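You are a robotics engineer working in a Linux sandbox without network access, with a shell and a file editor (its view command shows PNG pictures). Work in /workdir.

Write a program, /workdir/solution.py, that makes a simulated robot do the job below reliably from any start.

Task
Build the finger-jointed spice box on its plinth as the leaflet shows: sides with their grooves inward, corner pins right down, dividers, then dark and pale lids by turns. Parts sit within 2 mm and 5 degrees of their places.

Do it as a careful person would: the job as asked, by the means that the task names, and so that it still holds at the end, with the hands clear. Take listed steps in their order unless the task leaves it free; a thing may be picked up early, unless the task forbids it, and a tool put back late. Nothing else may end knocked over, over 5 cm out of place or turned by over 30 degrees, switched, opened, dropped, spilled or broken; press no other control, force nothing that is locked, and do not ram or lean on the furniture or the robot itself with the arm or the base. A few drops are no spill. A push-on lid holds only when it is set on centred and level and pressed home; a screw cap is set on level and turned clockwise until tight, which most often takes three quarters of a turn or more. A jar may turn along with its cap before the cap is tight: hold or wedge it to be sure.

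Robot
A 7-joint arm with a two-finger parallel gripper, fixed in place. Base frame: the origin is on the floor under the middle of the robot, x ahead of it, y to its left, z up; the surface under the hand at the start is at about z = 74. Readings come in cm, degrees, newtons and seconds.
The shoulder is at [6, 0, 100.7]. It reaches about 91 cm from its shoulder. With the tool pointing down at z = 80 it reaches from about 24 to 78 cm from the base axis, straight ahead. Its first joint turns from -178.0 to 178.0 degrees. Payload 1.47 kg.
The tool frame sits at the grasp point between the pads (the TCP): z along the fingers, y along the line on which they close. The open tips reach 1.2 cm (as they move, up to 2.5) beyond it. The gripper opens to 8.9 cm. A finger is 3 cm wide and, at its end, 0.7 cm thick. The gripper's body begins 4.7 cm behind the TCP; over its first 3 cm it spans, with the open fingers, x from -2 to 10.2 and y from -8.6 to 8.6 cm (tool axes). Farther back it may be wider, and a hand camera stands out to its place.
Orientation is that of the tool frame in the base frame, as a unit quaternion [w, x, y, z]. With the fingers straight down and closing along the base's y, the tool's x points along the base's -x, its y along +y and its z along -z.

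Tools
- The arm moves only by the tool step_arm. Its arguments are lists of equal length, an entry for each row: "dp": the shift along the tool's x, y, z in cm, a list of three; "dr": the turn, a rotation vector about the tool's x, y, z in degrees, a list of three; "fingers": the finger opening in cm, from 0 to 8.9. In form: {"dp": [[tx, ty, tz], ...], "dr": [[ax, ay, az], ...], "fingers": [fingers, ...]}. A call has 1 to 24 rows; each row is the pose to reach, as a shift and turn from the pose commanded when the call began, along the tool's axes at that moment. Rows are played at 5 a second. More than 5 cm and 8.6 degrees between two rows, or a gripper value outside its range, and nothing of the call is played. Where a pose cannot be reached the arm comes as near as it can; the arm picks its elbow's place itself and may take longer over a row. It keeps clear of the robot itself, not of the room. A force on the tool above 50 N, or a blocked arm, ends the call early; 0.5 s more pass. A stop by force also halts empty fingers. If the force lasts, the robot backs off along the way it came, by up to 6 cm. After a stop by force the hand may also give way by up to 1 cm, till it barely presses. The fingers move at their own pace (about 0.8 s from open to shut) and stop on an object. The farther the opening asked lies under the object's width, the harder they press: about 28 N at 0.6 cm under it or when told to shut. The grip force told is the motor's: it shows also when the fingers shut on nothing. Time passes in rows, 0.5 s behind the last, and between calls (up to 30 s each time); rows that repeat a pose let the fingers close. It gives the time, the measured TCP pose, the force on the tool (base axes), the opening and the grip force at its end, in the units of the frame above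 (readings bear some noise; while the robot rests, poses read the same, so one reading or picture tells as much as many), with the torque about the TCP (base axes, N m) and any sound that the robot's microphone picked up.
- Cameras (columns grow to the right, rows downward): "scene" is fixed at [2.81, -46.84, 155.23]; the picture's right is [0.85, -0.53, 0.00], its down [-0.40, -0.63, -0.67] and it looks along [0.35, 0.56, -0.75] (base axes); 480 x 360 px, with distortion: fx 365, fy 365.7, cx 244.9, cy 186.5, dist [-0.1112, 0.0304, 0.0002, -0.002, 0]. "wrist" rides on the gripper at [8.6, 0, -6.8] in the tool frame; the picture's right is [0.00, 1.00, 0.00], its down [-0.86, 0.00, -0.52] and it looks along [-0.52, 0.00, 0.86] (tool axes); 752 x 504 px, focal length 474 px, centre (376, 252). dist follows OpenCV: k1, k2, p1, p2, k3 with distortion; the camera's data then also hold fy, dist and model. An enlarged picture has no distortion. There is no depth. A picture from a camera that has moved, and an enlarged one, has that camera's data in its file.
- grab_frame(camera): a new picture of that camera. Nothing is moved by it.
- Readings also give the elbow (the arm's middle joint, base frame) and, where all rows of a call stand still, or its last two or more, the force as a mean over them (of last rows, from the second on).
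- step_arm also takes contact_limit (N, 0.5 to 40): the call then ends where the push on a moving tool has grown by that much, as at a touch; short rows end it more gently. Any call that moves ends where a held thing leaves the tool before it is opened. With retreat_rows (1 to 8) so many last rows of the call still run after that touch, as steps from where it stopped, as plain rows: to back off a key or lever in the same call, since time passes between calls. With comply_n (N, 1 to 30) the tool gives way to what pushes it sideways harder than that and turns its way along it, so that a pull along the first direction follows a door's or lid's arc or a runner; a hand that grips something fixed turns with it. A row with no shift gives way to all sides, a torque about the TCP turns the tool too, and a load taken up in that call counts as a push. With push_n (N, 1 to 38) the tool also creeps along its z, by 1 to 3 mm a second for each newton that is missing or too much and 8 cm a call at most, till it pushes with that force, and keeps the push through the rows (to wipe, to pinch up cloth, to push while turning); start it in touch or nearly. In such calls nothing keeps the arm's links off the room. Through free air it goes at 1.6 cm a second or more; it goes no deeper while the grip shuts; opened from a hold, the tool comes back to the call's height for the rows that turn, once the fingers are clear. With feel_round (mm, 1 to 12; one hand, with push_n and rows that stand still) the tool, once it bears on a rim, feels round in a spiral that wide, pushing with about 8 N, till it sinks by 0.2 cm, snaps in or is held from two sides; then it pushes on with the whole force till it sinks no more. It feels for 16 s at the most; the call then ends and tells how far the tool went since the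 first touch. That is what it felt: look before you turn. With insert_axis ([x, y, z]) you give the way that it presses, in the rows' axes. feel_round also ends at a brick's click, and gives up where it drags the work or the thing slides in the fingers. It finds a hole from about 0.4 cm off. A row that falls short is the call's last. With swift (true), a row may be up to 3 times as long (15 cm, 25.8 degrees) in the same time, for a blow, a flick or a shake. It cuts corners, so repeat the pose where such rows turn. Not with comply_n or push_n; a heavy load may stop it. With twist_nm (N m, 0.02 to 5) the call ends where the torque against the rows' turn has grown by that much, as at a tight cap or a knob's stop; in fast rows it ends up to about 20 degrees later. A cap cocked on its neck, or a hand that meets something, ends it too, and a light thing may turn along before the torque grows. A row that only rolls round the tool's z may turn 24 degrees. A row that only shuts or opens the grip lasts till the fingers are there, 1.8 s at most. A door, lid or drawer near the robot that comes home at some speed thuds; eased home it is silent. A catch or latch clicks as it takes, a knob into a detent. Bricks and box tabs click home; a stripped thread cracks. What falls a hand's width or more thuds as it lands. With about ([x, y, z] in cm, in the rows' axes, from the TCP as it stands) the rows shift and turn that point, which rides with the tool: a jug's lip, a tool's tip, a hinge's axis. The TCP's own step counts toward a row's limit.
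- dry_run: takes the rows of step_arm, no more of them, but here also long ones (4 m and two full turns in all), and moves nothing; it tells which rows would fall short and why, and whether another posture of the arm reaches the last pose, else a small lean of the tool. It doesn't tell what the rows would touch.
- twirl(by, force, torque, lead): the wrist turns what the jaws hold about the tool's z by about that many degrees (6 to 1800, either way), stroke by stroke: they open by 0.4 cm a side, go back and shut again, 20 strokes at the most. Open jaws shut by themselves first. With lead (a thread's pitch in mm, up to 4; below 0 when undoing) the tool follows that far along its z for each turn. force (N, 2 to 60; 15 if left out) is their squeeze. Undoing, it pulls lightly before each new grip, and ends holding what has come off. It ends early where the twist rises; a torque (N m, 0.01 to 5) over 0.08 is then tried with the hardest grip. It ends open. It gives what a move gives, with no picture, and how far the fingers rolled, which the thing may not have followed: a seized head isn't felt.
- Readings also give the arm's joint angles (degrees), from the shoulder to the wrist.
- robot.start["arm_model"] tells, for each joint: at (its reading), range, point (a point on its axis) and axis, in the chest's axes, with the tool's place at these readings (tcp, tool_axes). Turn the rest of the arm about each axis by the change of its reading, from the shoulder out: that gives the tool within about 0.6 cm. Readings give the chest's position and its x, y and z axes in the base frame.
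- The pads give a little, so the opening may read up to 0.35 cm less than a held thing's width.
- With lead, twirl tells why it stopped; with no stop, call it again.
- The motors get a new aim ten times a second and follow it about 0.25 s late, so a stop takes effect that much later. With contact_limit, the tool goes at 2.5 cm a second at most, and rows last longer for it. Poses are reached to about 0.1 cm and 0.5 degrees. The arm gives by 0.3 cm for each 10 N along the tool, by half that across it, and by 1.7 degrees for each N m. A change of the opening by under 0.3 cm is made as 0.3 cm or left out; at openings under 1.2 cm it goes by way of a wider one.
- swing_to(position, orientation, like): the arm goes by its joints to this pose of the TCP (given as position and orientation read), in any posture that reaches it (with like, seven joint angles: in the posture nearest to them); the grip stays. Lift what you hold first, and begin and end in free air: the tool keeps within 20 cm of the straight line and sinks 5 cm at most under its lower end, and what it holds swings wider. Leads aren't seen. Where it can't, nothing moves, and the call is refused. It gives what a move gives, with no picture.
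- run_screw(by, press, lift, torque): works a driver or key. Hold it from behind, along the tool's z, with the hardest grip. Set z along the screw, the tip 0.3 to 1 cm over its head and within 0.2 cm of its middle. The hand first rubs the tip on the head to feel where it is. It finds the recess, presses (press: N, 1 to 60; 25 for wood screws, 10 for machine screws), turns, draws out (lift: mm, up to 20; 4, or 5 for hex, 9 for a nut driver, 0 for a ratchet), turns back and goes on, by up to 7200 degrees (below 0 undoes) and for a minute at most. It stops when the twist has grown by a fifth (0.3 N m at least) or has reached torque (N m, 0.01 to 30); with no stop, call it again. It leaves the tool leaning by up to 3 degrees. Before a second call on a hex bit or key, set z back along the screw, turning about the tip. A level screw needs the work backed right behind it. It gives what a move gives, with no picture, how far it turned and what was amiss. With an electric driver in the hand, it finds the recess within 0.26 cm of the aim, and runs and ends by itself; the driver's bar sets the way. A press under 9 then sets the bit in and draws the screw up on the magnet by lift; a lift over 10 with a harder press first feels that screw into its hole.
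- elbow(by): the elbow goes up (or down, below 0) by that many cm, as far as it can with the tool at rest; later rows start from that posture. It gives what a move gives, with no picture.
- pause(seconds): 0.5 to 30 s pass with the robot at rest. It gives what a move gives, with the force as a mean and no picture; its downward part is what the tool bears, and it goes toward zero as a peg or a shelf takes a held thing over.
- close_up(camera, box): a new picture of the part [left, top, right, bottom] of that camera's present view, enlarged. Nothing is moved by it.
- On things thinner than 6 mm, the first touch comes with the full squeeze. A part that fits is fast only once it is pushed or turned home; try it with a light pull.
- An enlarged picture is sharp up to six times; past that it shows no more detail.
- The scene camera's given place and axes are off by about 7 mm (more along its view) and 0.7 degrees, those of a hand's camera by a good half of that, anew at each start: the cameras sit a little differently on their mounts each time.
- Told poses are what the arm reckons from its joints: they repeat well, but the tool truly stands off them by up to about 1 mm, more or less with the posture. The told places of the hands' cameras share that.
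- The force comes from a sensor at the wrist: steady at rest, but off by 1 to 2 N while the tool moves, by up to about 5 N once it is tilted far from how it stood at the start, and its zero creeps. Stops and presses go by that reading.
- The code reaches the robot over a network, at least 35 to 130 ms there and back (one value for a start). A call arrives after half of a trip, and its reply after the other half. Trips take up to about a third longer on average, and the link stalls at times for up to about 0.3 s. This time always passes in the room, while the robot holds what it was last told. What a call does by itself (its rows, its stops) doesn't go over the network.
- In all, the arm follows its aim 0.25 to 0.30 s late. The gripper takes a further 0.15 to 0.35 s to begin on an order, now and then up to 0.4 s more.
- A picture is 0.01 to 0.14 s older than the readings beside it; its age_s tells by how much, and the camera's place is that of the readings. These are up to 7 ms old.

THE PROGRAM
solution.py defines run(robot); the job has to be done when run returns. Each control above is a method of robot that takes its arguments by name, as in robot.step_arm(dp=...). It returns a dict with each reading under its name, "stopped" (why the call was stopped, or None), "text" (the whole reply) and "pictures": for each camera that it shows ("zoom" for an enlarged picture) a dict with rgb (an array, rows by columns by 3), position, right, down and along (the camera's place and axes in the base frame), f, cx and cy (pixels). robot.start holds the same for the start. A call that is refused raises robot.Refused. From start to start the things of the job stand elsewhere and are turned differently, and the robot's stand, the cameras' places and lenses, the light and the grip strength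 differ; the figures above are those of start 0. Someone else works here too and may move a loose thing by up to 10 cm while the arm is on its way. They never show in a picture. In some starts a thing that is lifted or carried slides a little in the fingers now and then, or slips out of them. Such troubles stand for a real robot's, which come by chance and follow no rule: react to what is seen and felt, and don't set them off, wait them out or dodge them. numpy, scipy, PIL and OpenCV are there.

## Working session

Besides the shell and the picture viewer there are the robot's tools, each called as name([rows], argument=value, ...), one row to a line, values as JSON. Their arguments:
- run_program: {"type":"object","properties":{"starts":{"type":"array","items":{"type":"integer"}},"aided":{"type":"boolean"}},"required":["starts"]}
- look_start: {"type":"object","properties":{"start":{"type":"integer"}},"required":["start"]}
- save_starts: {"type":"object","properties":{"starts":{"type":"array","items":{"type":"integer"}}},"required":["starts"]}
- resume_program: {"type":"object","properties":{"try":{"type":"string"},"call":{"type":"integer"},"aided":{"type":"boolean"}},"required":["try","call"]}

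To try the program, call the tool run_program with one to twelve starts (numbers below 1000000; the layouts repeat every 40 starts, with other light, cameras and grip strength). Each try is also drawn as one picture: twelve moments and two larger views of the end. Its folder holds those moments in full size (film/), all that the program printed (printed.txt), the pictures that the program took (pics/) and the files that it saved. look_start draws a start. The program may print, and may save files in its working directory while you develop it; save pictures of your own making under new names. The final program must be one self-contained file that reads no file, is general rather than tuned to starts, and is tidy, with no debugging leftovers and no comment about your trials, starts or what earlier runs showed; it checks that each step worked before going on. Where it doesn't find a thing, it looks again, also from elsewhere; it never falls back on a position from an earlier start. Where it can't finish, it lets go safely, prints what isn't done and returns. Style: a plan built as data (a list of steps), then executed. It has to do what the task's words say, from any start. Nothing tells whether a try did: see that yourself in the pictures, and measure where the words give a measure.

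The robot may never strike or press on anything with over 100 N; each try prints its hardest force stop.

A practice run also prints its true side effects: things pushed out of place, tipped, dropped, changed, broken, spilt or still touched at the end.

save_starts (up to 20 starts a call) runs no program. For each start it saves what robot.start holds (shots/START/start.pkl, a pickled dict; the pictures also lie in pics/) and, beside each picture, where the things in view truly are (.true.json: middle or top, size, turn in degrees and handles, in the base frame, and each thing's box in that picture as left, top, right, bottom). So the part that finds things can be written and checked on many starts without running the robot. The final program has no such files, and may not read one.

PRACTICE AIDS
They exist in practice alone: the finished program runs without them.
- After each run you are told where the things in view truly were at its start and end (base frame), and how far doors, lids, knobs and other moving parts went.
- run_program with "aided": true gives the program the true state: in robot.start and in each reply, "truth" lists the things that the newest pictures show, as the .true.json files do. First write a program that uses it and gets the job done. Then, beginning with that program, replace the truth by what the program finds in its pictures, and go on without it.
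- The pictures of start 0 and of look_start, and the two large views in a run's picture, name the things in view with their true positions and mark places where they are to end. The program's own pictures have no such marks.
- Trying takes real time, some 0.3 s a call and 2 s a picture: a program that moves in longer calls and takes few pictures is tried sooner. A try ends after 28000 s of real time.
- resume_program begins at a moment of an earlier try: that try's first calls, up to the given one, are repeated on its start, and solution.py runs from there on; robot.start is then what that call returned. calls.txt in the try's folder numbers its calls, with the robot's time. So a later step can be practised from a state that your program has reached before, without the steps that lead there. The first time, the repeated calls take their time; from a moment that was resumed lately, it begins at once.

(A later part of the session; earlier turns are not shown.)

```bash
cd /workdir; cat src/h_job.py
```

```text
# ---------------------------------------------------------------- doing it

NUDGES = [(0, 0, 0), (0, 0.09, 0), (0, -0.09, 0), (0.15, 0, 0), (-0.15, 0, 0), (0, 0, 0.6), (0, 0, -0.6), (0, 0, 0)]
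REACH_OVER = {"long side": WALL / 2, "short side": WALL / 2, "dark lid": KNOB, "pale lid": KNOB}       # from the middle to where it is pushed
SLACK = 0.13                # how far a side or lid may stand off its seat in the end
EASE = 0.04                 # the sides stand this far out, till the pins draw them in
REGRIP = 6.0                # the cost of putting a part down to take it anew
PATIENCE = 12               # how many troubles a step may bring


class Builder(Survey):
    def __init__(self, robot):
        super().__init__(robot)
        self.placed = {}                    # the part of each step that is done
        self.grasp = self.origin = None     # how the part in hand is held, and where it was taken
        self.tried = []                     # the tool poses that this step has gone for

    # ------------------------------------------------------------ choosing

    def efforts(self, part, pose, grasps):
        """For each grasp, its effort on a part at this pose, and the twin of the pose at which that is least."""
        obstacles, poses = self.obstacles(part), twins(part.kind, pose)
        table = np.array([[grasp.effort(twin, obstacles) + 4 * sum(map((twin @ grasp.pose).is_near, self.tried))
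                           for grasp in grasps] for twin in poses])
        return table.min(0), [poses[k] for k in table.argmin(0)]

    def rests(self, kind, tall):
        """The poses in which a part can be put down: upright in a free stand, or else on end in a slot."""
        def free(stands):
            return [stand for stand in stands if all(stand is not part.stand for part in self.loose)]

        poses = [stand.pose @ Pose.flat(0, 0, 0, yaw) for stand in free(self.stands[kind]) for yaw in (0, 180)]
        slots = free(self.stands["long side" if kind.endswith("lid") else kind])
        return poses + [pose for slot in slots if tall and kind != "pin" for pose in on_end(kind, slot)]

    def choose(self, step):
        """The next move for a step: the part, its pose, the grasp, and its seat or a rest on the way there."""
        parts = [part for part in self.loose if part.kind == step.kind]
        strays = sorted((part for part in parts if not part.stand), key=lambda part: part.distance_from(self.home @ step.seat))
        parts = strays[:1] or parts
        if not parts:
            raise Trouble(f"no {step.kind} is to be seen")
        grasps, lift = seating_grasps(step.kind), max(HANDLING[step.kind].lowest, 0) * UP
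        seating, seats = self.efforts(parts[0], (self.home @ step.seat).shifted(lift), grasps)
        seating, moves = seating + [grasp.cost for grasp in grasps], []
        for part in parts:
            costs, poses = self.efforts(part, part.pose, grasps)
            k = np.argmin(costs + seating)
            moves.append(Move(costs[k] + seating[k], part, poses[k], grasps[k], self.home.inv @ seats[k].shifted(-lift), True))
        best = min(moves, key=lambda move: move.cost)
        if best.cost > 2 * REGRIP and not best.part.stand:
            best = min(best, self.detour(best.part, seating), key=lambda move: move.cost)
        log("choice", round(best.cost, 1), best.final, ps(best.pose), "grasp", ps(best.grasp.pose), best.grasp.width, "goal", ps(best.goal))  #D
        if best.cost >= HOPELESS:
            raise Trouble(f"the {step.kind} cannot be taken as it lies")
        return best

    def detour(self, part, seating):
        """The first move of the easiest way by rests to a grasp that can seat the part."""
        rests, grasps = self.rests(part.kind, True), all_grasps(part.kind)
        costs, poses = zip(*(self.efforts(part, pose, grasps) for pose in [part.pose] + rests))
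        hops = np.array(costs)[:, None] + np.array(costs[1:]) + [grasp.cost + REGRIP for grasp in grasps]
        left = np.array([(self.efforts(part, rest, seating_grasps(part.kind))[0] + seating).min() for rest in rests])
        for _ in range(2):
            left = np.minimum(left, (hops[1:].min(2) + left).min(1))
        total = hops[0] + left[:, None]
        rest, k = np.unravel_index(total.argmin(), total.shape)
        return Move(total[rest, k], part, poses[0][k], grasps[k], poses[1 + rest][k], False)

    # ------------------------------------------------------------ picking up and putting down

    def take(self, part, grasp):
        """Closes the fingers on a part, looking at it twice on the way."""
        arm, back = self.arm, Pose(-STAND_OFF * UP)
        arm.opening = grasp.width + 3.0
        self.travel(part.pose @ grasp.pose @ back @ Pose((-4, 0, 0)))
        arm.swing(arm.aim)
        views = [arm.look()]
        self.sight(part, views, (14, 8, 5, 3, 2))
        arm.opening = grasp.width + PLAY
        arm.move(self.raised(part.pose @ grasp.pose @ back), part.pose @ grasp.pose @ back)
        if not self.sight(part, views + [arm.look()], (4, 3, 2)):
            self.lose(part)
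            raise Trouble(f"the {part.kind} has been moved")
        arm.move(part.pose @ grasp.pose @ back)
        if part.stand:
            part.stand.pose = part.pose
        self.lose(part)
        if arm.feel(part.pose @ grasp.pose, 0.5, 4.0) and math.dist(arm.aim.p, part.pose(grasp.pose.p)) > 0.3:
            raise Trouble(f"the fingers met something at the {part.kind}")
        arm.grip(0.0)
        log("  gripped", arm.width, arm.state["grip_force"], arm.force)  #D
        if abs(arm.width - grasp.width) > 0.3:
            raise Trouble(f"the fingers missed the {part.kind}")
        view = arm.look()
        keep(view, "gripped", [part], self.scene)  #D
        shift, tilt = view.tool.offset_from(part.pose @ grasp.pose)
        self.hold = (grasp.pose @ Pose(shift * (1, 0, 1), turn(tilt * (0, 1, 0)))).inv       # the pads square it up
        self.part, self.grasp, self.origin, part.stand = self.lost.pop(), grasp, part.pose, None

    def let_go(self):
        """Opens the fingers and draws them back. The part counts as lost till it has been checked."""
        arm, part = self.arm, self.part
        part.pose, self.part = arm.tool @ self.hold, None
        self.lose(part)
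        arm.grip(self.grasp.width + PLAY)
        arm.move(arm.aim @ Pose(-STAND_OFF * UP), stride=1.5)

    def put_down(self, pose):
        """Lowers the part till it rests, feeling for the mouth of its stand. Returns whether it went in."""
        arm, lift = self.arm, 3.5
        across = pose.R[:, self.part.shape.size.argmin()] * (1, 1, 0)
        self.travel(pose @ self.hold.inv)
        for aside in (0, 0.1, -0.1, 0.2, -0.2, 0.3, -0.3, 0.4, -0.4, 0.55, -0.55):
            tool = (pose @ self.hold.inv).shifted(aside * across)
            arm.move(tool.shifted((lift + 0.4) * UP))
            arm.feel(tool.shifted(-0.8 * UP), 0.12, 2.5)
            lift = arm.tool.p[2] - tool.p[2]
            log("  put down", aside, lift, arm.force, arm.width)  #D
            if lift < 0.9:
                return True
        return False

    def put_back(self):
        """Frees the hand of a part that could not be put in, upright in a stand if it can."""
        def effort(pose):
            return self.grasp.effort(pose, self.obstacles()) + 5 * (pose is self.origin)

        self.put_down(min(self.rests(self.part.kind, False) + [self.origin], key=effort))
        self.let_go()

    # ------------------------------------------------------------ putting in

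    def measure_hold(self):
        """Measures the part in the fingers, which may have slid down, and the box in one picture."""
        view, part = self.arm.look(), self.part
        part.pose, freedom = view.tool @ self.hold, HANDLING[part.kind].freedom
        if freedom:
            pads = Pose.flat(*view.tool((0, 0, 1.5)), heading(view.tool.R[:, 1]) - 90)
            firm = refit(part, pads, freedom, [np.zeros(3)], [view], self.scene, (6, 3, 2))
            slid = refit(part, pads, freedom, np.outer(np.arange(0.2, 1.7, 0.1), -UP), [view], self.scene, (4, 2))
            part.pose = (slid if slid[0] > firm[0] + 0.15 else firm)[1]
            part.pose = refit(part, pads, freedom, [np.zeros(3)], [view], self.scene, (5, 3, 2))[1]
            log("  hold", round(firm[0], 2), round(slid[0], 2), *part.pose.offset_from(view.tool @ self.hold))  #D
            self.hold = view.tool.inv @ part.pose
        self.plinth.put(self.home)
        fit({self.plinth: (0.08, 0.08, 0, 0, 0, 0.1)}, [view], self.scene + [part], (5, 3, 2))
        shift, tilt = self.plinth.pose.offset_from(self.home)
        log("  box", shift[:2], tilt[2])  #D
        keep(view, "hold", [part, self.plinth] + self.plinth.riders, self.scene)  #D
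        self.plinth.put(self.home @ Pose(shift / 2, turn(tilt / 2)))      # the arm and the camera err about alike

    def tool_for(self, seat, lift=0.0):
        return (self.plinth.pose @ seat @ self.hold.inv).shifted(lift * UP)

    def height_over(self, seat):
        return self.arm.tool.p[2] - self.tool_for(seat).p[2]

    def lined_up(self, kind, seat):
        """The seat, shifted and turned as far as the parts that guide its two ends stand off theirs."""
        guides = [step for step in self.placed if step.kind == HANDLING[kind].guide]
        if not guides:
            return seat
        half, offsets = SHAPES[kind].size[0] / 2, []
        for end in seat([(half, 0, 0), (-half, 0, 0)]) * (1, 1, 0) + HEIGHT * UP:
            guide = min(guides, key=lambda step: np.linalg.norm(step.seat.p - end))
            offsets.append(seat.R.T @ ((self.plinth.pose.inv @ self.placed[guide].pose @ guide.seat.inv)(end) - end))
        x, y, _ = np.mean(offsets, 0)
        log("  lined up", *offsets)  #D
        return seat @ Pose.flat(x, y, 0, math.degrees((offsets[0][1] - offsets[1][1]) / (2 * half)))

    def slide_in(self, seat):
        """Stands a side on the edge of the ledge and slides it inward, its fingers between the others'."""
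        arm = self.arm
        seat = seat @ Pose((seat.inv(self.lined_up(self.part.kind, seat).p)[0], -EASE, 0))
        if self.part.distance_from(self.home @ seat) < WALL + 1:
            self.measure_hold()
            arm.feel(self.tool_for(seat, self.height_over(seat)), 0.12, 8.0)
            return
        outside = seat @ Pose((0, -WALL - 0.25, 0))
        self.travel(self.tool_for(outside))
        for lift in (HEIGHT + 1.5, 1.5):
            self.measure_hold()
            arm.move(self.tool_for(outside, self.height_over(outside)))
            if arm.feel(self.tool_for(outside, lift), 0.5):
                raise Trouble("the side met something on its way down")
        self.measure_hold()
        touched = arm.feel(self.tool_for(outside, -0.5), 0.1, 3.0)
        lift = self.height_over(outside) - 0.03
        log("  ledge", touched, lift, arm.force, "aim-tool", arm.aim.p - arm.tool.p)  #D
        if not touched or lift > 1.2:
            raise Trouble("the side does not stand on the ledge")
        arm.move(self.tool_for(outside, lift))
        touched = arm.feel(self.tool_for(seat, lift), 0.12, 8.0)
        log("  slid", touched, arm.force, arm.tool.p - self.tool_for(seat).p)  #D
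        if np.linalg.norm(arm.tool.p - self.tool_for(seat, lift).p) > 0.3:
            arm.move(self.tool_for(outside, lift + 0.05), stride=0.4)
            raise Trouble("the side does not slide in")

    def enters(self, mouth, handling):
        """Lowers the part a little way in. Returns whether it went in freely."""
        arm, lifts = self.arm, handling.entry + np.linspace(1.2, -1.0, handling.probes + 1)
        arm.move(self.tool_for(mouth, lifts[0]))
        free = arm.force[2]
        return not any(arm.feel(self.tool_for(mouth, lift), 0.12, max(handling.touch, 3.5)) or arm.force[2] - free > handling.touch
                       for lift in lifts[1:])

    def lower_in(self, seat):
        """Enters a part where the sides truly stand, and lowers it toward the place where it belongs."""
        arm, handling = self.arm, HANDLING[self.part.kind]
        mouth, near = self.lined_up(self.part.kind, seat), max(min(handling.entry - 1.0, 1.2), handling.lowest)
        self.travel(self.tool_for(mouth))
        for x, y, yaw in NUDGES:
            top, foot = (pose @ Pose.flat(x, y, 0, yaw) for pose in (mouth, seat))
            arm.move(self.tool_for(top, handling.entry + 1.8), stride=2.0)
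            self.measure_hold()
            if self.enters(top, handling) and not arm.feel(self.tool_for(foot, near), 0.25, max(handling.touch, 8.0)):
                arm.feel(self.tool_for(foot, handling.lowest), 0.1, max(handling.touch, 3.0))
            log("  lowered", (x, y, yaw), self.height_over(seat), arm.force, arm.state["wrist_torque"], "aim-tool", arm.aim.p - arm.tool.p)  #D
            if self.height_over(seat) < handling.home:
                return
        raise Trouble(f"the {self.part.kind} does not go in")

    def pressed_home(self, part):
        """Presses on a part with the shut fingers, hard only if need be. Returns whether it is then right down."""
        arm, axes = self.arm, pointing(heading(self.arm.aim.R[:, 1]) - 90)
        tool = Pose(part.pose(part.shape.size * UP) + finger_tip(0) * UP, axes)
        over = tool.shifted(UP * (max(HANDLING[part.kind].lowest, 0) + 1.3))
        arm.move(arm.aim.shifted(UP * max(over.p[2] - arm.aim.p[2], 0)), over)
        arm.grip(0.0)
        for limit in (2.5, 6.0, 14.0):
            touched = arm.feel(tool.shifted(-0.8 * UP), 0.1, limit)
            log("  pressed", limit, touched, arm.aim.p[2] - tool.p[2], arm.tool.p[2] - tool.p[2], arm.force)  #D
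            if not touched or arm.aim.p[2] - tool.p[2] < 0.12:
                break
        return touched and -0.4 < arm.aim.p[2] - tool.p[2] < 0.2

    def inspect(self):
        """Measures where the sides and lids truly stand. A side that is off its seat and not yet pinned is done again."""
        view, shown = self.view_from_above(), {step: part for step, part in self.placed.items() if step.kind in REACH_OVER}
        self.plinth.put(self.datum)
        for step, part in reversed(shown.items()):
            starts = np.outer((0, -0.2, 0.2) if step.kind.endswith("lid") else (0,), part.pose.R[:, 0])
            part.pose = refit(part, part.pose, (0.5, 0.5, 0, 0, 0, 2), starts, [view], self.scene, (8, 5, 3, 2) if len(starts) == 1 else (3, 2))[1]
        support = fit({part: (0.1, 0.1, 0, 0, 0, 0.3) for part in shown.values()}, [view], self.scene, (3, 2))
        log("  inspect", *[f"{(self.datum.inv(p.pose.p) - s.seat.p)[:2]}{support[p]:.1f}" for s, p in shown.items()])  #D
        keep(view, "inspect", [self.plinth] + self.plinth.riders, self.scene)  #D
        if all(step.kind.endswith("side") for step in self.placed):
            for step, side in shown.items():
                if support[side] < 0.6 or side.distance_from(self.datum @ step.seat) > 0.35:
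                    self.lose(self.placed.pop(step))
        if self.lost:
            raise Trouble("a side stands off its place")

    def stray_way(self, step):
        """How far and which way a lid stands off its seat, or a side outward of it, in the plinth's frame."""
        off = (self.datum.inv(self.placed[step].pose.p) - step.seat.p) * (1, 1, 0)
        inward = step.seat.R[:, 1]
        return off if step.kind.endswith("lid") else inward * min(off @ inward, 0)

    def push_back(self, step):
        """Pushes a side by its back, or a lid by its knob, with the edge of the shut fingers till it is on its seat."""
        arm, out = self.arm, self.home.R @ unit(self.stray_way(step))
        place = (self.home @ step.seat)(SHAPES[step.kind].size * UP) + (finger_tip(0) - 1.2) * UP + (REACH_OVER[step.kind] + 1.5) * out
        tool = min((Pose(place, pointing(heading(way))) for way in (out, -out)), key=lambda pose: abs(bearing(pose) - 180))
        beside = tool.shifted(0.6 * out)
        arm.opening = 0.0
        self.travel(beside)
        if not arm.feel(beside, 0.5, 4.0):
            arm.feel(tool, 0.08, 6.0)
            log("  pushed", step.name, arm.tool.p - tool.p, arm.force)  #D
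            arm.move(beside)

    def square_up(self):
        """Brings the sides, and then the lids, back to their seats where the work has shifted them."""
        for step in [step for step in PLAN if step.kind in REACH_OVER] * 2:
            if np.linalg.norm(self.stray_way(step)) > SLACK:
                self.push_back(step)
                self.inspect()

    # ------------------------------------------------------------ the steps

    def advance(self, step):
        """Moves a part for this step once: to its seat, or to a rest where it can be taken better."""
        if self.part:
            self.put_back()
        while self.lost:
            self.find_again(self.lost[0])
        self.search([step.kind])
        move = self.choose(step)
        part, goal = move.part, self.home @ move.goal if move.final else move.goal
        part.pose = move.pose
        self.tried += [move.pose @ move.grasp.pose, goal @ move.grasp.pose]
        self.take(part, move.grasp)
        if not move.final:
            if not self.put_down(goal):
                raise Trouble(f"the {step.kind} does not go into its stand")
            self.let_go()
            return
        getattr(self, step.method)(move.goal)
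        self.let_go()
        part.pose = self.plinth.pose @ step.seat
        if step.method == "lower_in" and not self.pressed_home(part):
            raise Trouble(f"the {step.kind} is not right down")
        self.placed[step] = part
        self.plinth.riders.append(self.lost.pop())
        self.tried.clear()
        self.inspect()

    def recover(self):
        """Gets clear after a trouble. A part that has left the fingers is likeliest to be right under them."""
        arm, part = self.arm, self.part
        arm.wait(1.5)
        if part and arm.width < self.grasp.width - 0.3:
            log("DROPPED", part.kind, arm.tool.p, "in box frame", self.home.inv(arm.tool.p))  #D
            pose = arm.tool @ self.hold
            part.pose, self.part = pose.shifted(UP * (self.bench + 0.4 - pose(part.shape.corners)[:, 2].min())), None
            self.lose(part)
            del self.tried[-2:]
        elif not part and arm.opening == 0:
            arm.grip(arm.width + PLAY)
        self.rise()

    def build(self):
        """Works through the plan. Returns the steps that are not done."""
        moves = Counter()
        while (steps := [step for step in PLAN if step not in self.placed]) and moves[steps[0]] < PATIENCE:
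            log("==", steps[0].name, self.arm.state["t"])  #D
            dump(self)  #D
            moves[steps[0]] += 1
            try:
                self.advance(steps[0])
            except Trouble as trouble:
                print(f"{steps[0].name}: {trouble}")
                log("TROUBLE", trouble)  #D
                with suppress(Trouble):
                    self.recover()
        return steps


def run(robot):
    builder, undone = Builder(robot), PLAN
    try:
        builder.calibrate()
        builder.search(HANDLING)
        undone = builder.build()
        if builder.part:
            builder.put_back()
        if not undone:
            builder.square_up()
        builder.rise()
    except Trouble as trouble:
        print(trouble)
    print("not done: " + ", ".join(step.name for step in undone) if undone else "the box is built")
```

```bash
cd /workdir; cat src/a_geom.py src/b_shapes.py src/c_fit.py
```

```text
"""Builds the finger-jointed spice box: sides, corner pins, dividers and lids.

Every part is found by fitting a model of its edges to pictures of the hand camera, measured
again in the fingers, put in by feel and checked by sight. Lengths are in cm, angles in degrees.
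"""
import itertools
import math
from collections import Counter
from contextlib import suppress
from dataclasses import dataclass, field
from functools import cache, cached_property

import cv2
import numpy as np
from scipy import ndimage
from scipy.spatial.transform import Rotation

UP = np.array([0.0, 0.0, 1.0])


# ---------------------------------------------------------------- poses

def turn(rotvec):
    return Rotation.from_rotvec(rotvec, degrees=True).as_matrix()


def rotvec(matrix):
    return Rotation.from_matrix(matrix).as_rotvec(degrees=True)


def wrap(angle):
    return (angle + 180.0) % 360.0 - 180.0


def heading(vector):
    return math.degrees(math.atan2(vector[1], vector[0]))


def unit(v):
    return v / np.maximum(np.linalg.norm(v, axis=-1, keepdims=True), 1e-9)


class Pose:
    """A rigid frame: origin p, and axes in the columns of R."""

    def __init__(self, p=(0, 0, 0), R=np.eye(3)):
        self.p, self.R = np.array(p, float), np.array(R, float)

    @classmethod
    def flat(cls, x, y, z, yaw=0.0):
        return cls((x, y, z), turn((0, 0, yaw)))

    def __matmul__(self, other):
        return Pose(self.p + self.R @ other.p, self.R @ other.R)

    def __call__(self, points):
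        return np.asarray(points, float) @ self.R.T + self.p

    @property
    def inv(self):
        return Pose(-self.R.T @ self.p, self.R.T)

    @property
    def yaw(self):
        return heading(self.R[:, 0])

    def shifted(self, by):
        return Pose(self.p + by, self.R)

    def about(self, point):
        """The same turn, made about this point and not about the origin."""
        return Pose(point - self.R @ point, self.R)

    def is_near(self, other):
        return np.linalg.norm(self.p - other.p) < 3 and np.linalg.norm(self.R - other.R) < 0.3

    def offset_from(self, other):
        """Shift and turn that lead from other to this pose, in other's axes."""
        step = other.inv @ self
        return step.p, rotvec(step.R)


# ---------------------------------------------------------------- what the things look like

COLOURS = {                                  # lit from above, in shade, and with glare
    "mat": ((90, 140, 140), (52, 82, 82), (130, 180, 180)),
    "dark": ((42, 43, 46), (18, 16, 14), (66, 68, 78)),
    "walnut": ((131, 106, 87), (95, 76, 62), (160, 132, 111)),
    "pine": ((221, 198, 162), (150, 125, 96), (240, 236, 230)),
    "beech": ((240, 185, 130), (105, 72, 44), (170, 122, 80)),
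    "brass": ((131, 107, 39), (60, 50, 20), (170, 140, 60)),
    "blue": ((106, 140, 182), (72, 87, 100), (150, 175, 205)),
}
MATERIALS = list(COLOURS)
DARK = MATERIALS.index("dark")
PALETTE = np.array(list(COLOURS.values()), float)
EDGE, HOLE, FLANK = range(3)
CHAMFER = 0.06


def block(x, y, z):
    """A box from three ranges; a single number stands for a range about zero."""
    spans = [(-s / 2, s / 2) if np.isscalar(s) else s for s in (x, y, z)]
    return np.array(spans, float).T


def surface(box, spacing=1.5):
    """Points spread over the faces of a box."""
    axes = [np.linspace(a, b, 2 + int((b - a) / spacing)) for a, b in box.T]
    points = np.array(list(itertools.product(*axes)))
    return points[np.isclose(points[:, None], box).any((1, 2))]


class Shape:
    """Solid boxes, which hide things, and points along the edges, which are looked for in pictures.

    An edge point is a row of: place, direction, the normals of its two faces, radius, kind, material.
    """

    def __init__(self):
        self.boxes, self.box_material, self.edges = np.zeros((0, 2, 3)), np.zeros(0, int), np.zeros((0, 15))

    def _edges(self, place, along, a, b, radius, kind, material):
        columns = [np.broadcast_to(v, place.shape) for v in (place, along, a, b)]
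        tail = np.broadcast_to([radius, kind, MATERIALS.index(material)], (len(place), 3))
        self.edges = np.vstack([self.edges, np.hstack(columns + [tail])])

    def solid(self, material, boxes):
        self.boxes = np.concatenate([self.boxes, boxes])
        self.box_material = np.append(self.box_material, [MATERIALS.index(material)] * len(boxes))
        return self

    @cached_property
    def corners(self):
        return np.array(list(itertools.product(*zip(self.boxes.min((0, 1)), self.boxes.max((0, 1))))))

    @cached_property
    def middle(self):
        return self.corners.mean(0)

    @cached_property
    def size(self):
        return np.ptp(self.corners, axis=0)

    def contains(self, points):
        inside = (points[:, None] > self.boxes[:, 0]) & (points[:, None] < self.boxes[:, 1])
        return inside.all(2).any(1)

    def board(self, material, boxes, chamfer=CHAMFER, spacing=0.25):
        """Boxes that join to one piece, with the outer edges of that piece."""
        self.solid(material, boxes)
        axes = np.eye(3)
        for box, k, i, j in itertools.product(boxes, range(3), (0, 1), (0, 1)):
            u, v, length = (k + 1) % 3, (k + 2) % 3, box[1, k] - box[0, k]
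            count = max(4, round(length / spacing))
            place = np.zeros((count, 3))
            place[:, k] = box[0, k] + length * (np.arange(count) + 1) / (count + 1)
            place[:, u], place[:, v] = box[i, u], box[j, v]
            a, b = axes[u] * (2 * i - 1), axes[v] * (2 * j - 1)
            covered = [self.contains(place + 0.01 * d) for d in (a + b, a - b, b - a)]
            self._edges(place[~np.any(covered, 0)], axes[k], a, b, chamfer, EDGE, material)
        return self

    def _ring(self, centre, radius, count):
        angle = np.arange(count) * 2 * np.pi / count
        out = np.column_stack([np.cos(angle), np.sin(angle), np.zeros(count)])
        return np.array(centre) + radius * out, np.cross(UP, out), out

    def holes(self, material, centres, radius):
        for centre in centres:
            place, along, out = self._ring(centre, radius, 24)
            self._edges(place, along, UP, -out, 0.0, HOLE, material)
        return self

    def rod(self, material, radius, low, high, chamfer=0.0, rims=(1,)):
        """An upright cylinder on the shape's axis; rims tells which of its ends are free."""
        self.solid(material, [block(1.6 * radius, 1.6 * radius, (low, high))])
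        z = np.arange(low + 0.2, high - 0.15, 0.25)
        for side in (-1, 1):
            self._edges(z[:, None] * UP, side * UP, UP, UP, radius, FLANK, material)
        for end in rims:
            place, along, out = self._ring((0, 0, high if end > 0 else low), radius, 32)
            self._edges(place, along, end * UP, out, chamfer, EDGE, material)
        return self


WALL, HEIGHT, PLY = 1.4, 6.0, 0.5            # thickness and height of a side, thickness of a divider
LENGTH, WIDTH, BAY = 24.3, 13.2, 5.5         # the box from outside, and the pitch of its bays
GROOVE, GROOVE_DEPTH, JOINT_DEPTH, BORE = 0.62, 0.4, 1.44, 0.362
FLOOR, LEDGE = 0.5, 2.3                      # the raised floor over the ledge, the ledge over the bench
CORNER = np.array([LENGTH - WALL, WIDTH - WALL]) / 2
CORNERS = [(sx * CORNER[0], sy * CORNER[1]) for sx in (1, -1) for sy in (1, -1)]
CROSSINGS = (-BAY, 0.0, BAY)
PIN_LENGTH, PIN_HEAD = 8.5, 1.6
LID_TOP, LID_PLUG, KNOB, KNOB_TOP = 1.3, 0.6, 0.79, 3.25


def between(half, cuts):
    """The stretches of a length that remain between grooves or slots."""
    marks = [-half] + [c + s * GROOVE / 2 for c in cuts for s in (-1, 1)] + [half]
    return list(zip(marks[::2], marks[1::2]))


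def side_shape(length, grooves, fingers):
    """x runs along a side, y points out of its grooved face, z up from its foot."""
    half, back = length / 2 - JOINT_DEPTH, WALL / 2 - GROOVE_DEPTH
    boxes = [block(2 * half, (-WALL / 2, back), (0, HEIGHT))]
    boxes += [block(span, (back, WALL / 2), (0, HEIGHT)) for span in between(half, grooves)]
    boxes += [block(span, WALL, z) for z in fingers for span in ((half, length / 2), (-length / 2, -half))]
    bores = [(s * (length - WALL) / 2, 0, fingers[-1][1]) for s in (-1, 1)]
    return Shape().board("pine", boxes).holes("pine", bores, BORE)


def divider_shape(length, height, slots, slotted, whole):
    boxes = [block(length, PLY, whole)] + [block(span, PLY, slotted) for span in between(length / 2, slots)]
    return Shape().board("beech", boxes)


def pin_shape():
    neck = PIN_LENGTH - PIN_HEAD
    shape = Shape().rod("brass", 0.11, 0, 0.3, rims=(-1,)).rod("brass", 0.285, 0.45, neck, rims=())
    return shape.rod("brass", 0.55, neck, PIN_LENGTH - 0.12, rims=(-1,)).rod("brass", 0.43, PIN_LENGTH - 0.12, PIN_LENGTH)


def lid_shape(material):
    shape = Shape().board(material, [block(10.8, 5.4, (LID_PLUG, LID_TOP))], 0.08)
    shape.solid(material, [block(10.16, 4.76, (0, LID_PLUG))])
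    return shape.rod("beech", KNOB, LID_TOP, KNOB_TOP, 0.16)


def plinth_shape():
    """The origin lies on the ledge that the sides stand on, x runs along the box."""
    shape = Shape().board("dark", [block(30.03, 18.98, (-LEDGE, -0.88))], 0.0, 0.5)
    shape.board("walnut", [block(25.5, 14.4, (-0.88, 0))], spacing=0.5)
    shape.edges = shape.edges[shape.edges[:, [8, 11]].max(1) > 0.5]
    shape.solid("walnut", [block(21.4, 10.3, (0, FLOOR))])
    return shape.holes("walnut", [(x, y, 0) for x, y in CORNERS], BORE)


def leaflet_shape():
    """The room that the leaning leaflet takes up; the origin is the middle of its foot edge."""
    steps = np.arange(0, 27, 3.0)
    return Shape().solid("pine", [block(43.0, (-20.0, -z / 2), (z, z + 3)) for z in steps])


def hand_shape(width):
    """The fingers at this opening, a little oversize, in the tool's frame."""
    tip = finger_tip(width) + 0.1
    tiers = ((3.2, 0.85, tip), (2.6, 1.7, tip - 0.7), (3.2, 3.0, tip - 3.6))
    return Shape().solid("dark", [block(across, sorted((s * width / 2, s * (width / 2 + thick))), (-4.7, end))
                                  for across, thick, end in tiers for s in (-1, 1)])


def finger_tip(width):
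    """How far the fingers reach beyond the grasp point; they swing on an arc."""
    return 2.63 - 0.0255 * (width - 1.85) ** 2


SHAPES = {
    "long side": side_shape(LENGTH, CROSSINGS, ((0, 1.16), (2.44, 3.56), (4.84, HEIGHT))),
    "short side": side_shape(WIDTH, (0.0,), ((1.24, 2.36), (3.64, 4.76))),
    "long divider": divider_shape(22.1, 4.7, CROSSINGS, (2.3, 4.7), (0, 2.3)),
    "cross divider": divider_shape(11.0, 5.5, (0.0,), (0, 2.4), (2.4, 5.5)),
    "pin": pin_shape(),
    "dark lid": lid_shape("walnut"),
    "pale lid": lid_shape("pine"),
    "plinth": plinth_shape(),
    "leaflet": leaflet_shape(),
    "bench": Shape().solid("mat", [block(400.0, 400.0, (-10.0, 0.0))]),
    "rack": Shape().solid("dark", [block(27.0, 5.7, (-0.4, 1.4))]),         # a stand's share for one part
    "small rack": Shape().solid("dark", [block(13.2, 4.8, (-0.4, 1.4))]),
    "pin block": Shape().solid("dark", [block(4.2, 4.2, (-0.6, 3.0))]),
    "mat": Shape(),
    "robot": Shape().solid("pine", [block(15.0, 15.0, (-30.0, 8.0))]),
}


@dataclass(eq=False)
class Body:
    kind: str
    pose: Pose
    shape: Shape = None
    riders: list = field(default_factory=list)      # the bodies that move with it
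    stand: "Body" = None                            # where a part stood at first

    def __post_init__(self):
        self.shape = self.shape or SHAPES[self.kind]

    def put(self, pose):
        for rider in self.riders:
            rider.pose = pose @ self.pose.inv @ rider.pose
        self.pose = pose

    @property
    def middle(self):
        return self.pose(self.shape.middle)

    def distance_from(self, pose):
        """How far its farthest corner is from where it would be at that pose."""
        return np.linalg.norm(self.pose(self.shape.corners) - pose(self.shape.corners), axis=1).max()


def clearance(points, bodies):
    """The least distance from the points to the bodies, if that is small; below zero inside them."""
    least = 9.0
    for body in bodies:
        local = (points - body.pose.p) @ body.pose.R
        local = local[(np.abs(local - body.shape.middle) < body.shape.size / 2 + 3).all(1), None]
        if len(local):
            outside = np.maximum(body.shape.boxes[:, 0] - local, local - body.shape.boxes[:, 1])
            least = (np.linalg.norm(np.maximum(outside, 0), axis=2) + np.minimum(outside.max(2), 0)).min(initial=least)
    return least


# ---------------------------------------------------------------- fitting models to pictures

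def camera_of(picture):
    axes = np.column_stack([picture[k] for k in ("right", "down", "along")])
    return Pose(picture["position"], Rotation.from_matrix(axes).as_matrix())


class View:
    """A picture of the hand camera, with the tool's pose and opening at that moment."""

    def __init__(self, picture, tool, width, mount):
        self.rgb = picture["rgb"]
        self.smooth = cv2.GaussianBlur(self.rgb.astype(np.float32), (0, 0), 0.7)
        self.f, self.centre = picture["f"], np.array([picture["cx"], picture["cy"]]) - 0.5
        self.told, self.tool, self.mount = camera_of(picture), tool, mount
        self.hand = Body("hand", tool, hand_shape(width))
        self.truth = getattr(View, "truth", None)  #D

    @cached_property
    def materials(self):
        """For each pixel the material nearest in colour, taking the mat as the white balance."""
        colour = self.smooth + 8.0
        red, green, blue = np.moveaxis(colour, -1, 0)
        teal = (green > 1.25 * red) & (blue < 1.15 * green) & (green > 50)
        if teal.mean() < 0.03:
            return np.full(teal.shape, -1)
        expected = np.minimum((PALETTE + 8.0) * np.median(colour[teal], 0) / (PALETTE[0, 0] + 8.0), 260.0)
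        weights = np.array([[1, -1, 0], [0, -1, 1], [0, 0.22, 0]], np.float32).T
        features, samples = np.log(colour) @ weights, np.log(expected.reshape(-1, 3)) @ weights
        return (np.square(samples).sum(1) - 2 * features @ samples.T).argmin(-1) // PALETTE.shape[1]

    @property
    def camera(self):
        return self.told @ self.mount.pose

    def project(self, points):
        local = self.camera.inv(points)
        return self.centre + self.f * local[..., :2] / np.maximum(local[..., 2:], 0.1)

    def shows(self, pixels, margin=0):
        size = np.array(self.rgb.shape[1::-1])
        return ((pixels >= margin) & (pixels < size - 1 - margin)).all(-1)

    def colours(self, pixels):
        grid = pixels.reshape(-1, pixels.shape[-2], 2).astype(np.float32)
        found = cv2.remap(self.smooth, grid, None, cv2.INTER_LINEAR, borderMode=cv2.BORDER_REPLICATE)
        return found.reshape(pixels.shape[:-1] + (3,))


def cast(origin, targets, bodies):
    """For rays from origin through targets: the distance to the first body hit, and its material."""
    rays = unit(targets - origin)
    nearest, material = np.full(len(rays), np.inf), np.zeros(len(rays), int)
    for body in bodies:
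        middle = body.middle - origin
        near = np.nonzero(middle @ middle - (rays @ middle) ** 2 < body.shape.size @ body.shape.size / 4)[0]
        if not len(near):
            continue
        local = rays[near] @ body.pose.R
        local[np.abs(local) < 1e-9] = 1e-9
        t = (body.shape.boxes - body.pose.inv(origin))[None] / local[:, None, None]
        enter, leave = t.min(2).max(2), t.max(2).min(2)
        enter[(enter > leave) | (enter < 0)] = np.inf
        first = enter.min(1)
        closer = first < nearest[near]
        nearest[near[closer]] = first[closer]
        material[near[closer]] = body.shape.box_material[enter.argmin(1)[closer]]
    return nearest, material


@dataclass
class Outline:
    """The edge points of a body that one view shows, and where the picture has them."""
    body: Body
    view: View
    local: np.ndarray       # in the body's frame
    normal: np.ndarray      # in the picture, away from the body
    contrast: np.ndarray    # the change of colour to expect along the normal
    weight: np.ndarray
    lengthwise: np.ndarray  # whether the edge runs along the body
    seen: np.ndarray = None
    found: np.ndarray = None

    def pixels(self):
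        return self.view.project(self.body.pose(self.local))

    def search(self, reach):
        """Looks for each edge within reach pixels along its normal."""
        steps = np.arange(-reach - 1.5, reach + 1.6, 0.5)
        start, along = self.pixels(), self.normal[:, ::-1] * (1, -1)
        lines = start[:, None] + steps[:, None] * self.normal[:, None]
        colours = sum(self.view.colours(lines + k * along[:, None]) for k in (-1, 0, 1)) / 3
        profile = np.einsum("nsc,nc->ns", colours, self.contrast)
        slope, steps = (profile[:, 3:] - profile[:, :-3]) / 1.5, steps[:-3] + 0.75
        mid = slope[:, 1:-1]
        peaks = np.where((mid >= slope[:, :-2]) & (mid > slope[:, 2:]), mid, 0)
        best = (peaks * np.exp(-0.5 * (steps[1:-1] / reach) ** 2)).argmax(1)
        rows = np.arange(len(best))
        before, top, after = (slope[rows, best + k] for k in range(3))
        shift = steps[best + 1] + 0.25 * (before - after) / np.minimum(before - 2 * top + after, -1e-6)
        self.found = peaks[rows, best] > 3.0
        self.seen = start + np.where(self.found, shift, 0)[:, None] * self.normal

    def misses(self):
        return ((self.seen - self.pixels()) * self.normal).sum(1)


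def outline(body, view, scene):
    """Works out which edges of a body show in a view, and against what."""
    e, eye = body.shape.edges, view.camera.p
    place, along, a, b = e[:, 0:3], e[:, 3:6], e[:, 6:9], e[:, 9:12]
    radius, kind, material = e[:, 12:13], e[:, 13], e[:, 14].astype(int)
    ray = unit(place - body.pose.inv(eye))
    face_a, face_b = -(ray * a).sum(1), -(ray * b).sum(1)
    crease = (face_a > 0) & (face_b > 0) & (kind != FLANK)
    up = body.pose.R[2]
    top_a, top_b = (a @ up > 0.7) & (face_a > 0.2), (b @ up > 0.7) & (face_b > 0.2)
    keep = np.where(crease | (kind == HOLE), top_a | top_b, (face_a > 0) | (face_b > 0)) | (kind == FLANK)
    out = unit(np.cross(along, ray))
    away = np.where(crease[:, None], np.where(top_a[:, None], b, a), a + b)
    out[(kind != FLANK) & ((out * away).sum(1) < 0)] *= -1
    inset = np.where(((out * a).sum(1) < (out * b).sum(1))[:, None], a, b)
    inset = np.where(crease[:, None], (a + b) / 2, inset)
    local = np.where((kind == FLANK)[:, None], place + radius * out, place - radius * inset)
    keep &= np.linalg.norm(np.cross(along, ray), axis=1) > 0.25
    keep &= view.shows(view.project(body.pose(local)), 4)
    local, out, along, kind, material, crease = (v[keep] for v in (local, out, along, kind, material, crease))

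    points, out = body.pose(local), out @ body.pose.R.T
    depth = np.linalg.norm(points - eye, axis=1)
    others = [other for other in scene if other is not body] + [view.hand]
    gap = out * (0.04 + 2.5 * depth[:, None] / view.f)
    behind, backdrop = cast(eye, points + gap, others + [body])
    hidden = cast(eye, points + 0.3 * gap, [body])[0] < depth - 0.6
    for probe in (points + gap, points - gap):
        hidden |= cast(eye, probe, others)[0] < depth - 0.25
    alike = crease | (kind == HOLE) | (backdrop == material)
    on_top = (top_a | top_b)[keep] & (kind != FLANK)
    contrast, shadow = PALETTE[backdrop, 0] - PALETTE[material, 1 - on_top], unit(PALETTE[backdrop, 0])
    darkening = (unit(contrast) * shadow).sum(1)
    by_hue = (backdrop == 0) & (darkening > 0) & (material != DARK)     # else a shadow would pass for the edge
    contrast = unit(contrast) - shadow * (darkening * by_hue)[:, None]
    contrast[alike] = -1
    weight = np.where(kind == HOLE, 1.0, np.where(alike, on_top * np.where(crease, 0.3, 0.8), 1.0))
    pixels = view.project(points)
    tangent = unit(view.project(points + 0.01 * along @ body.pose.R.T) - pixels)
    normal = tangent[:, ::-1] * (1, -1)
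    normal[((view.project(points + 0.01 * out) - pixels) * normal).sum(1) < 0] *= -1
    lengthwise = np.abs(along[:, body.shape.size.argmax()]) > 0.99
    use = ~hidden & (weight > 0) & ~(crease & (material == DARK))
    return Outline(body, view, local[use], normal[use], unit(contrast[use]), weight[use], lengthwise[use])


def jacobian(line, frame):
    """How far the outline's points move along their normals as frame shifts and turns about itself."""
    camera, points = line.view.camera, line.body.pose(line.local)
    c = camera.inv(points)
    slope = np.column_stack([line.normal, -(line.normal * c[:, :2]).sum(1) / c[:, 2]]) * line.view.f / c[:, 2:]
    slope = slope @ camera.R.T @ frame.R
    return np.hstack([slope, np.radians(np.cross(frame.inv(points), slope))])


def fit(free, views, scene=(), reaches=(8, 5, 3, 2)):
    """Moves the free bodies till their edges lie on those in the views.

    free maps a body (or the camera's mount) to how far it may be off along and about its own axes.
    Returns, for each body, the share of its edges that the pictures confirm.
    """
    bodies = list(free)
    shown = list(dict.fromkeys(b for body in bodies for b in [body] + body.riders if len(b.shape.boxes)))
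    scene = list(dict.fromkeys(shown + list(scene)))
    priors = [body.pose for body in bodies]
    stiffness = np.concatenate([1 / np.maximum(free[body], 1e-4) ** 2 for body in bodies])
    for reach in reaches:
        lines = [outline(body, view, scene) for body in shown if len(body.shape.edges) for view in views]
        lines = [line for line in lines if len(line.local)]
        for line in lines:
            line.search(reach)
        for scale in (reach / 2, reach / 3, reach / 4):
            strayed = np.concatenate([np.concatenate(b.pose.offset_from(p)) for b, p in zip(bodies, priors)])
            matrix, pull = np.diag(stiffness), -stiffness * strayed
            for line in lines:
                miss, rows = line.misses(), np.zeros((len(line.local), len(stiffness)))
                for k, body in enumerate(bodies):
                    if line.body is body or line.body in body.riders:
                        rows[:, 6 * k:6 * k + 6] = jacobian(line, body.pose)
                    elif body.kind == "mount":
                        rows[:, 6 * k:6 * k + 6] = -jacobian(line, line.view.camera)
                weight = line.weight * line.found / (1 + (miss / scale) ** 2) ** 2
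                matrix += rows.T @ (rows * weight[:, None])
                pull += rows.T @ (weight * miss)
            for body, step in zip(bodies, np.linalg.solve(matrix, pull).reshape(-1, 6)):
                body.put(body.pose @ Pose(step[:3], turn(step[3:])))
    return {body: confirmed([line for line in lines if line.body is body]) for body in shown}


def confirmed(lines):
    """The share of a body's edges that were found in place; edges along it and across it count alike."""
    if not lines:
        return 0.0
    weight = np.concatenate([line.weight for line in lines])
    lengthwise = np.concatenate([line.lengthwise for line in lines])
    good = weight * np.concatenate([line.found & (np.abs(line.misses()) < 1.5) for line in lines])
    groups = [(good[group].sum(), weight[group].sum()) for group in (lengthwise, ~lengthwise)]
    return sum(g / max(w, 5.0) for g, w in groups) / max(sum(min(w / 5.0, 1.0) for _, w in groups), 1.0)


def refit(part, frame, freedom, starts, views, scene, reaches=(14, 8, 5, 3, 2)):
    """Fits a part that moves with frame, from several shifts of it. Returns the best support and pose."""
    results = []
    for shift in starts:
        copy = Body(part.kind, part.pose)
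        carrier = Body("frame", frame, Shape(), riders=[copy])
        carrier.put(frame.shifted(shift))
        results.append((fit({carrier: freedom}, views, [b for b in scene if b is not part], reaches)[copy], copy.pose))
    return max(results, key=lambda result: result[0])


def fit_mount(mount, target, views):
    """Fits the camera's mount and a level target together, starting from what each view tells by itself."""
    freedom, starts = (1, 1, 1, 0, 0, 2), list(itertools.product((-1, 0, 1), (-1, 0, 1), (0,)))
    places = [refit(target, target.pose, freedom, starts, [view], [])[1].p for view in views]
    rows = np.vstack([np.hstack([np.eye(3), -view.camera.R]) for view in views] + [0.2 * np.eye(6)[3:]])
    place, shift = np.linalg.lstsq(rows, np.concatenate(places + [np.zeros(3)]), rcond=None)[0].reshape(2, 3)
    target.pose, mount.pose = Pose(place, target.pose.R), mount.pose @ Pose(shift)
    return fit({target: freedom, mount: (0.3, 0.3, 0.4, 0.4, 0.4, 0.4)}, views, (), (12, 8, 5, 3, 2, 2))[target]
```

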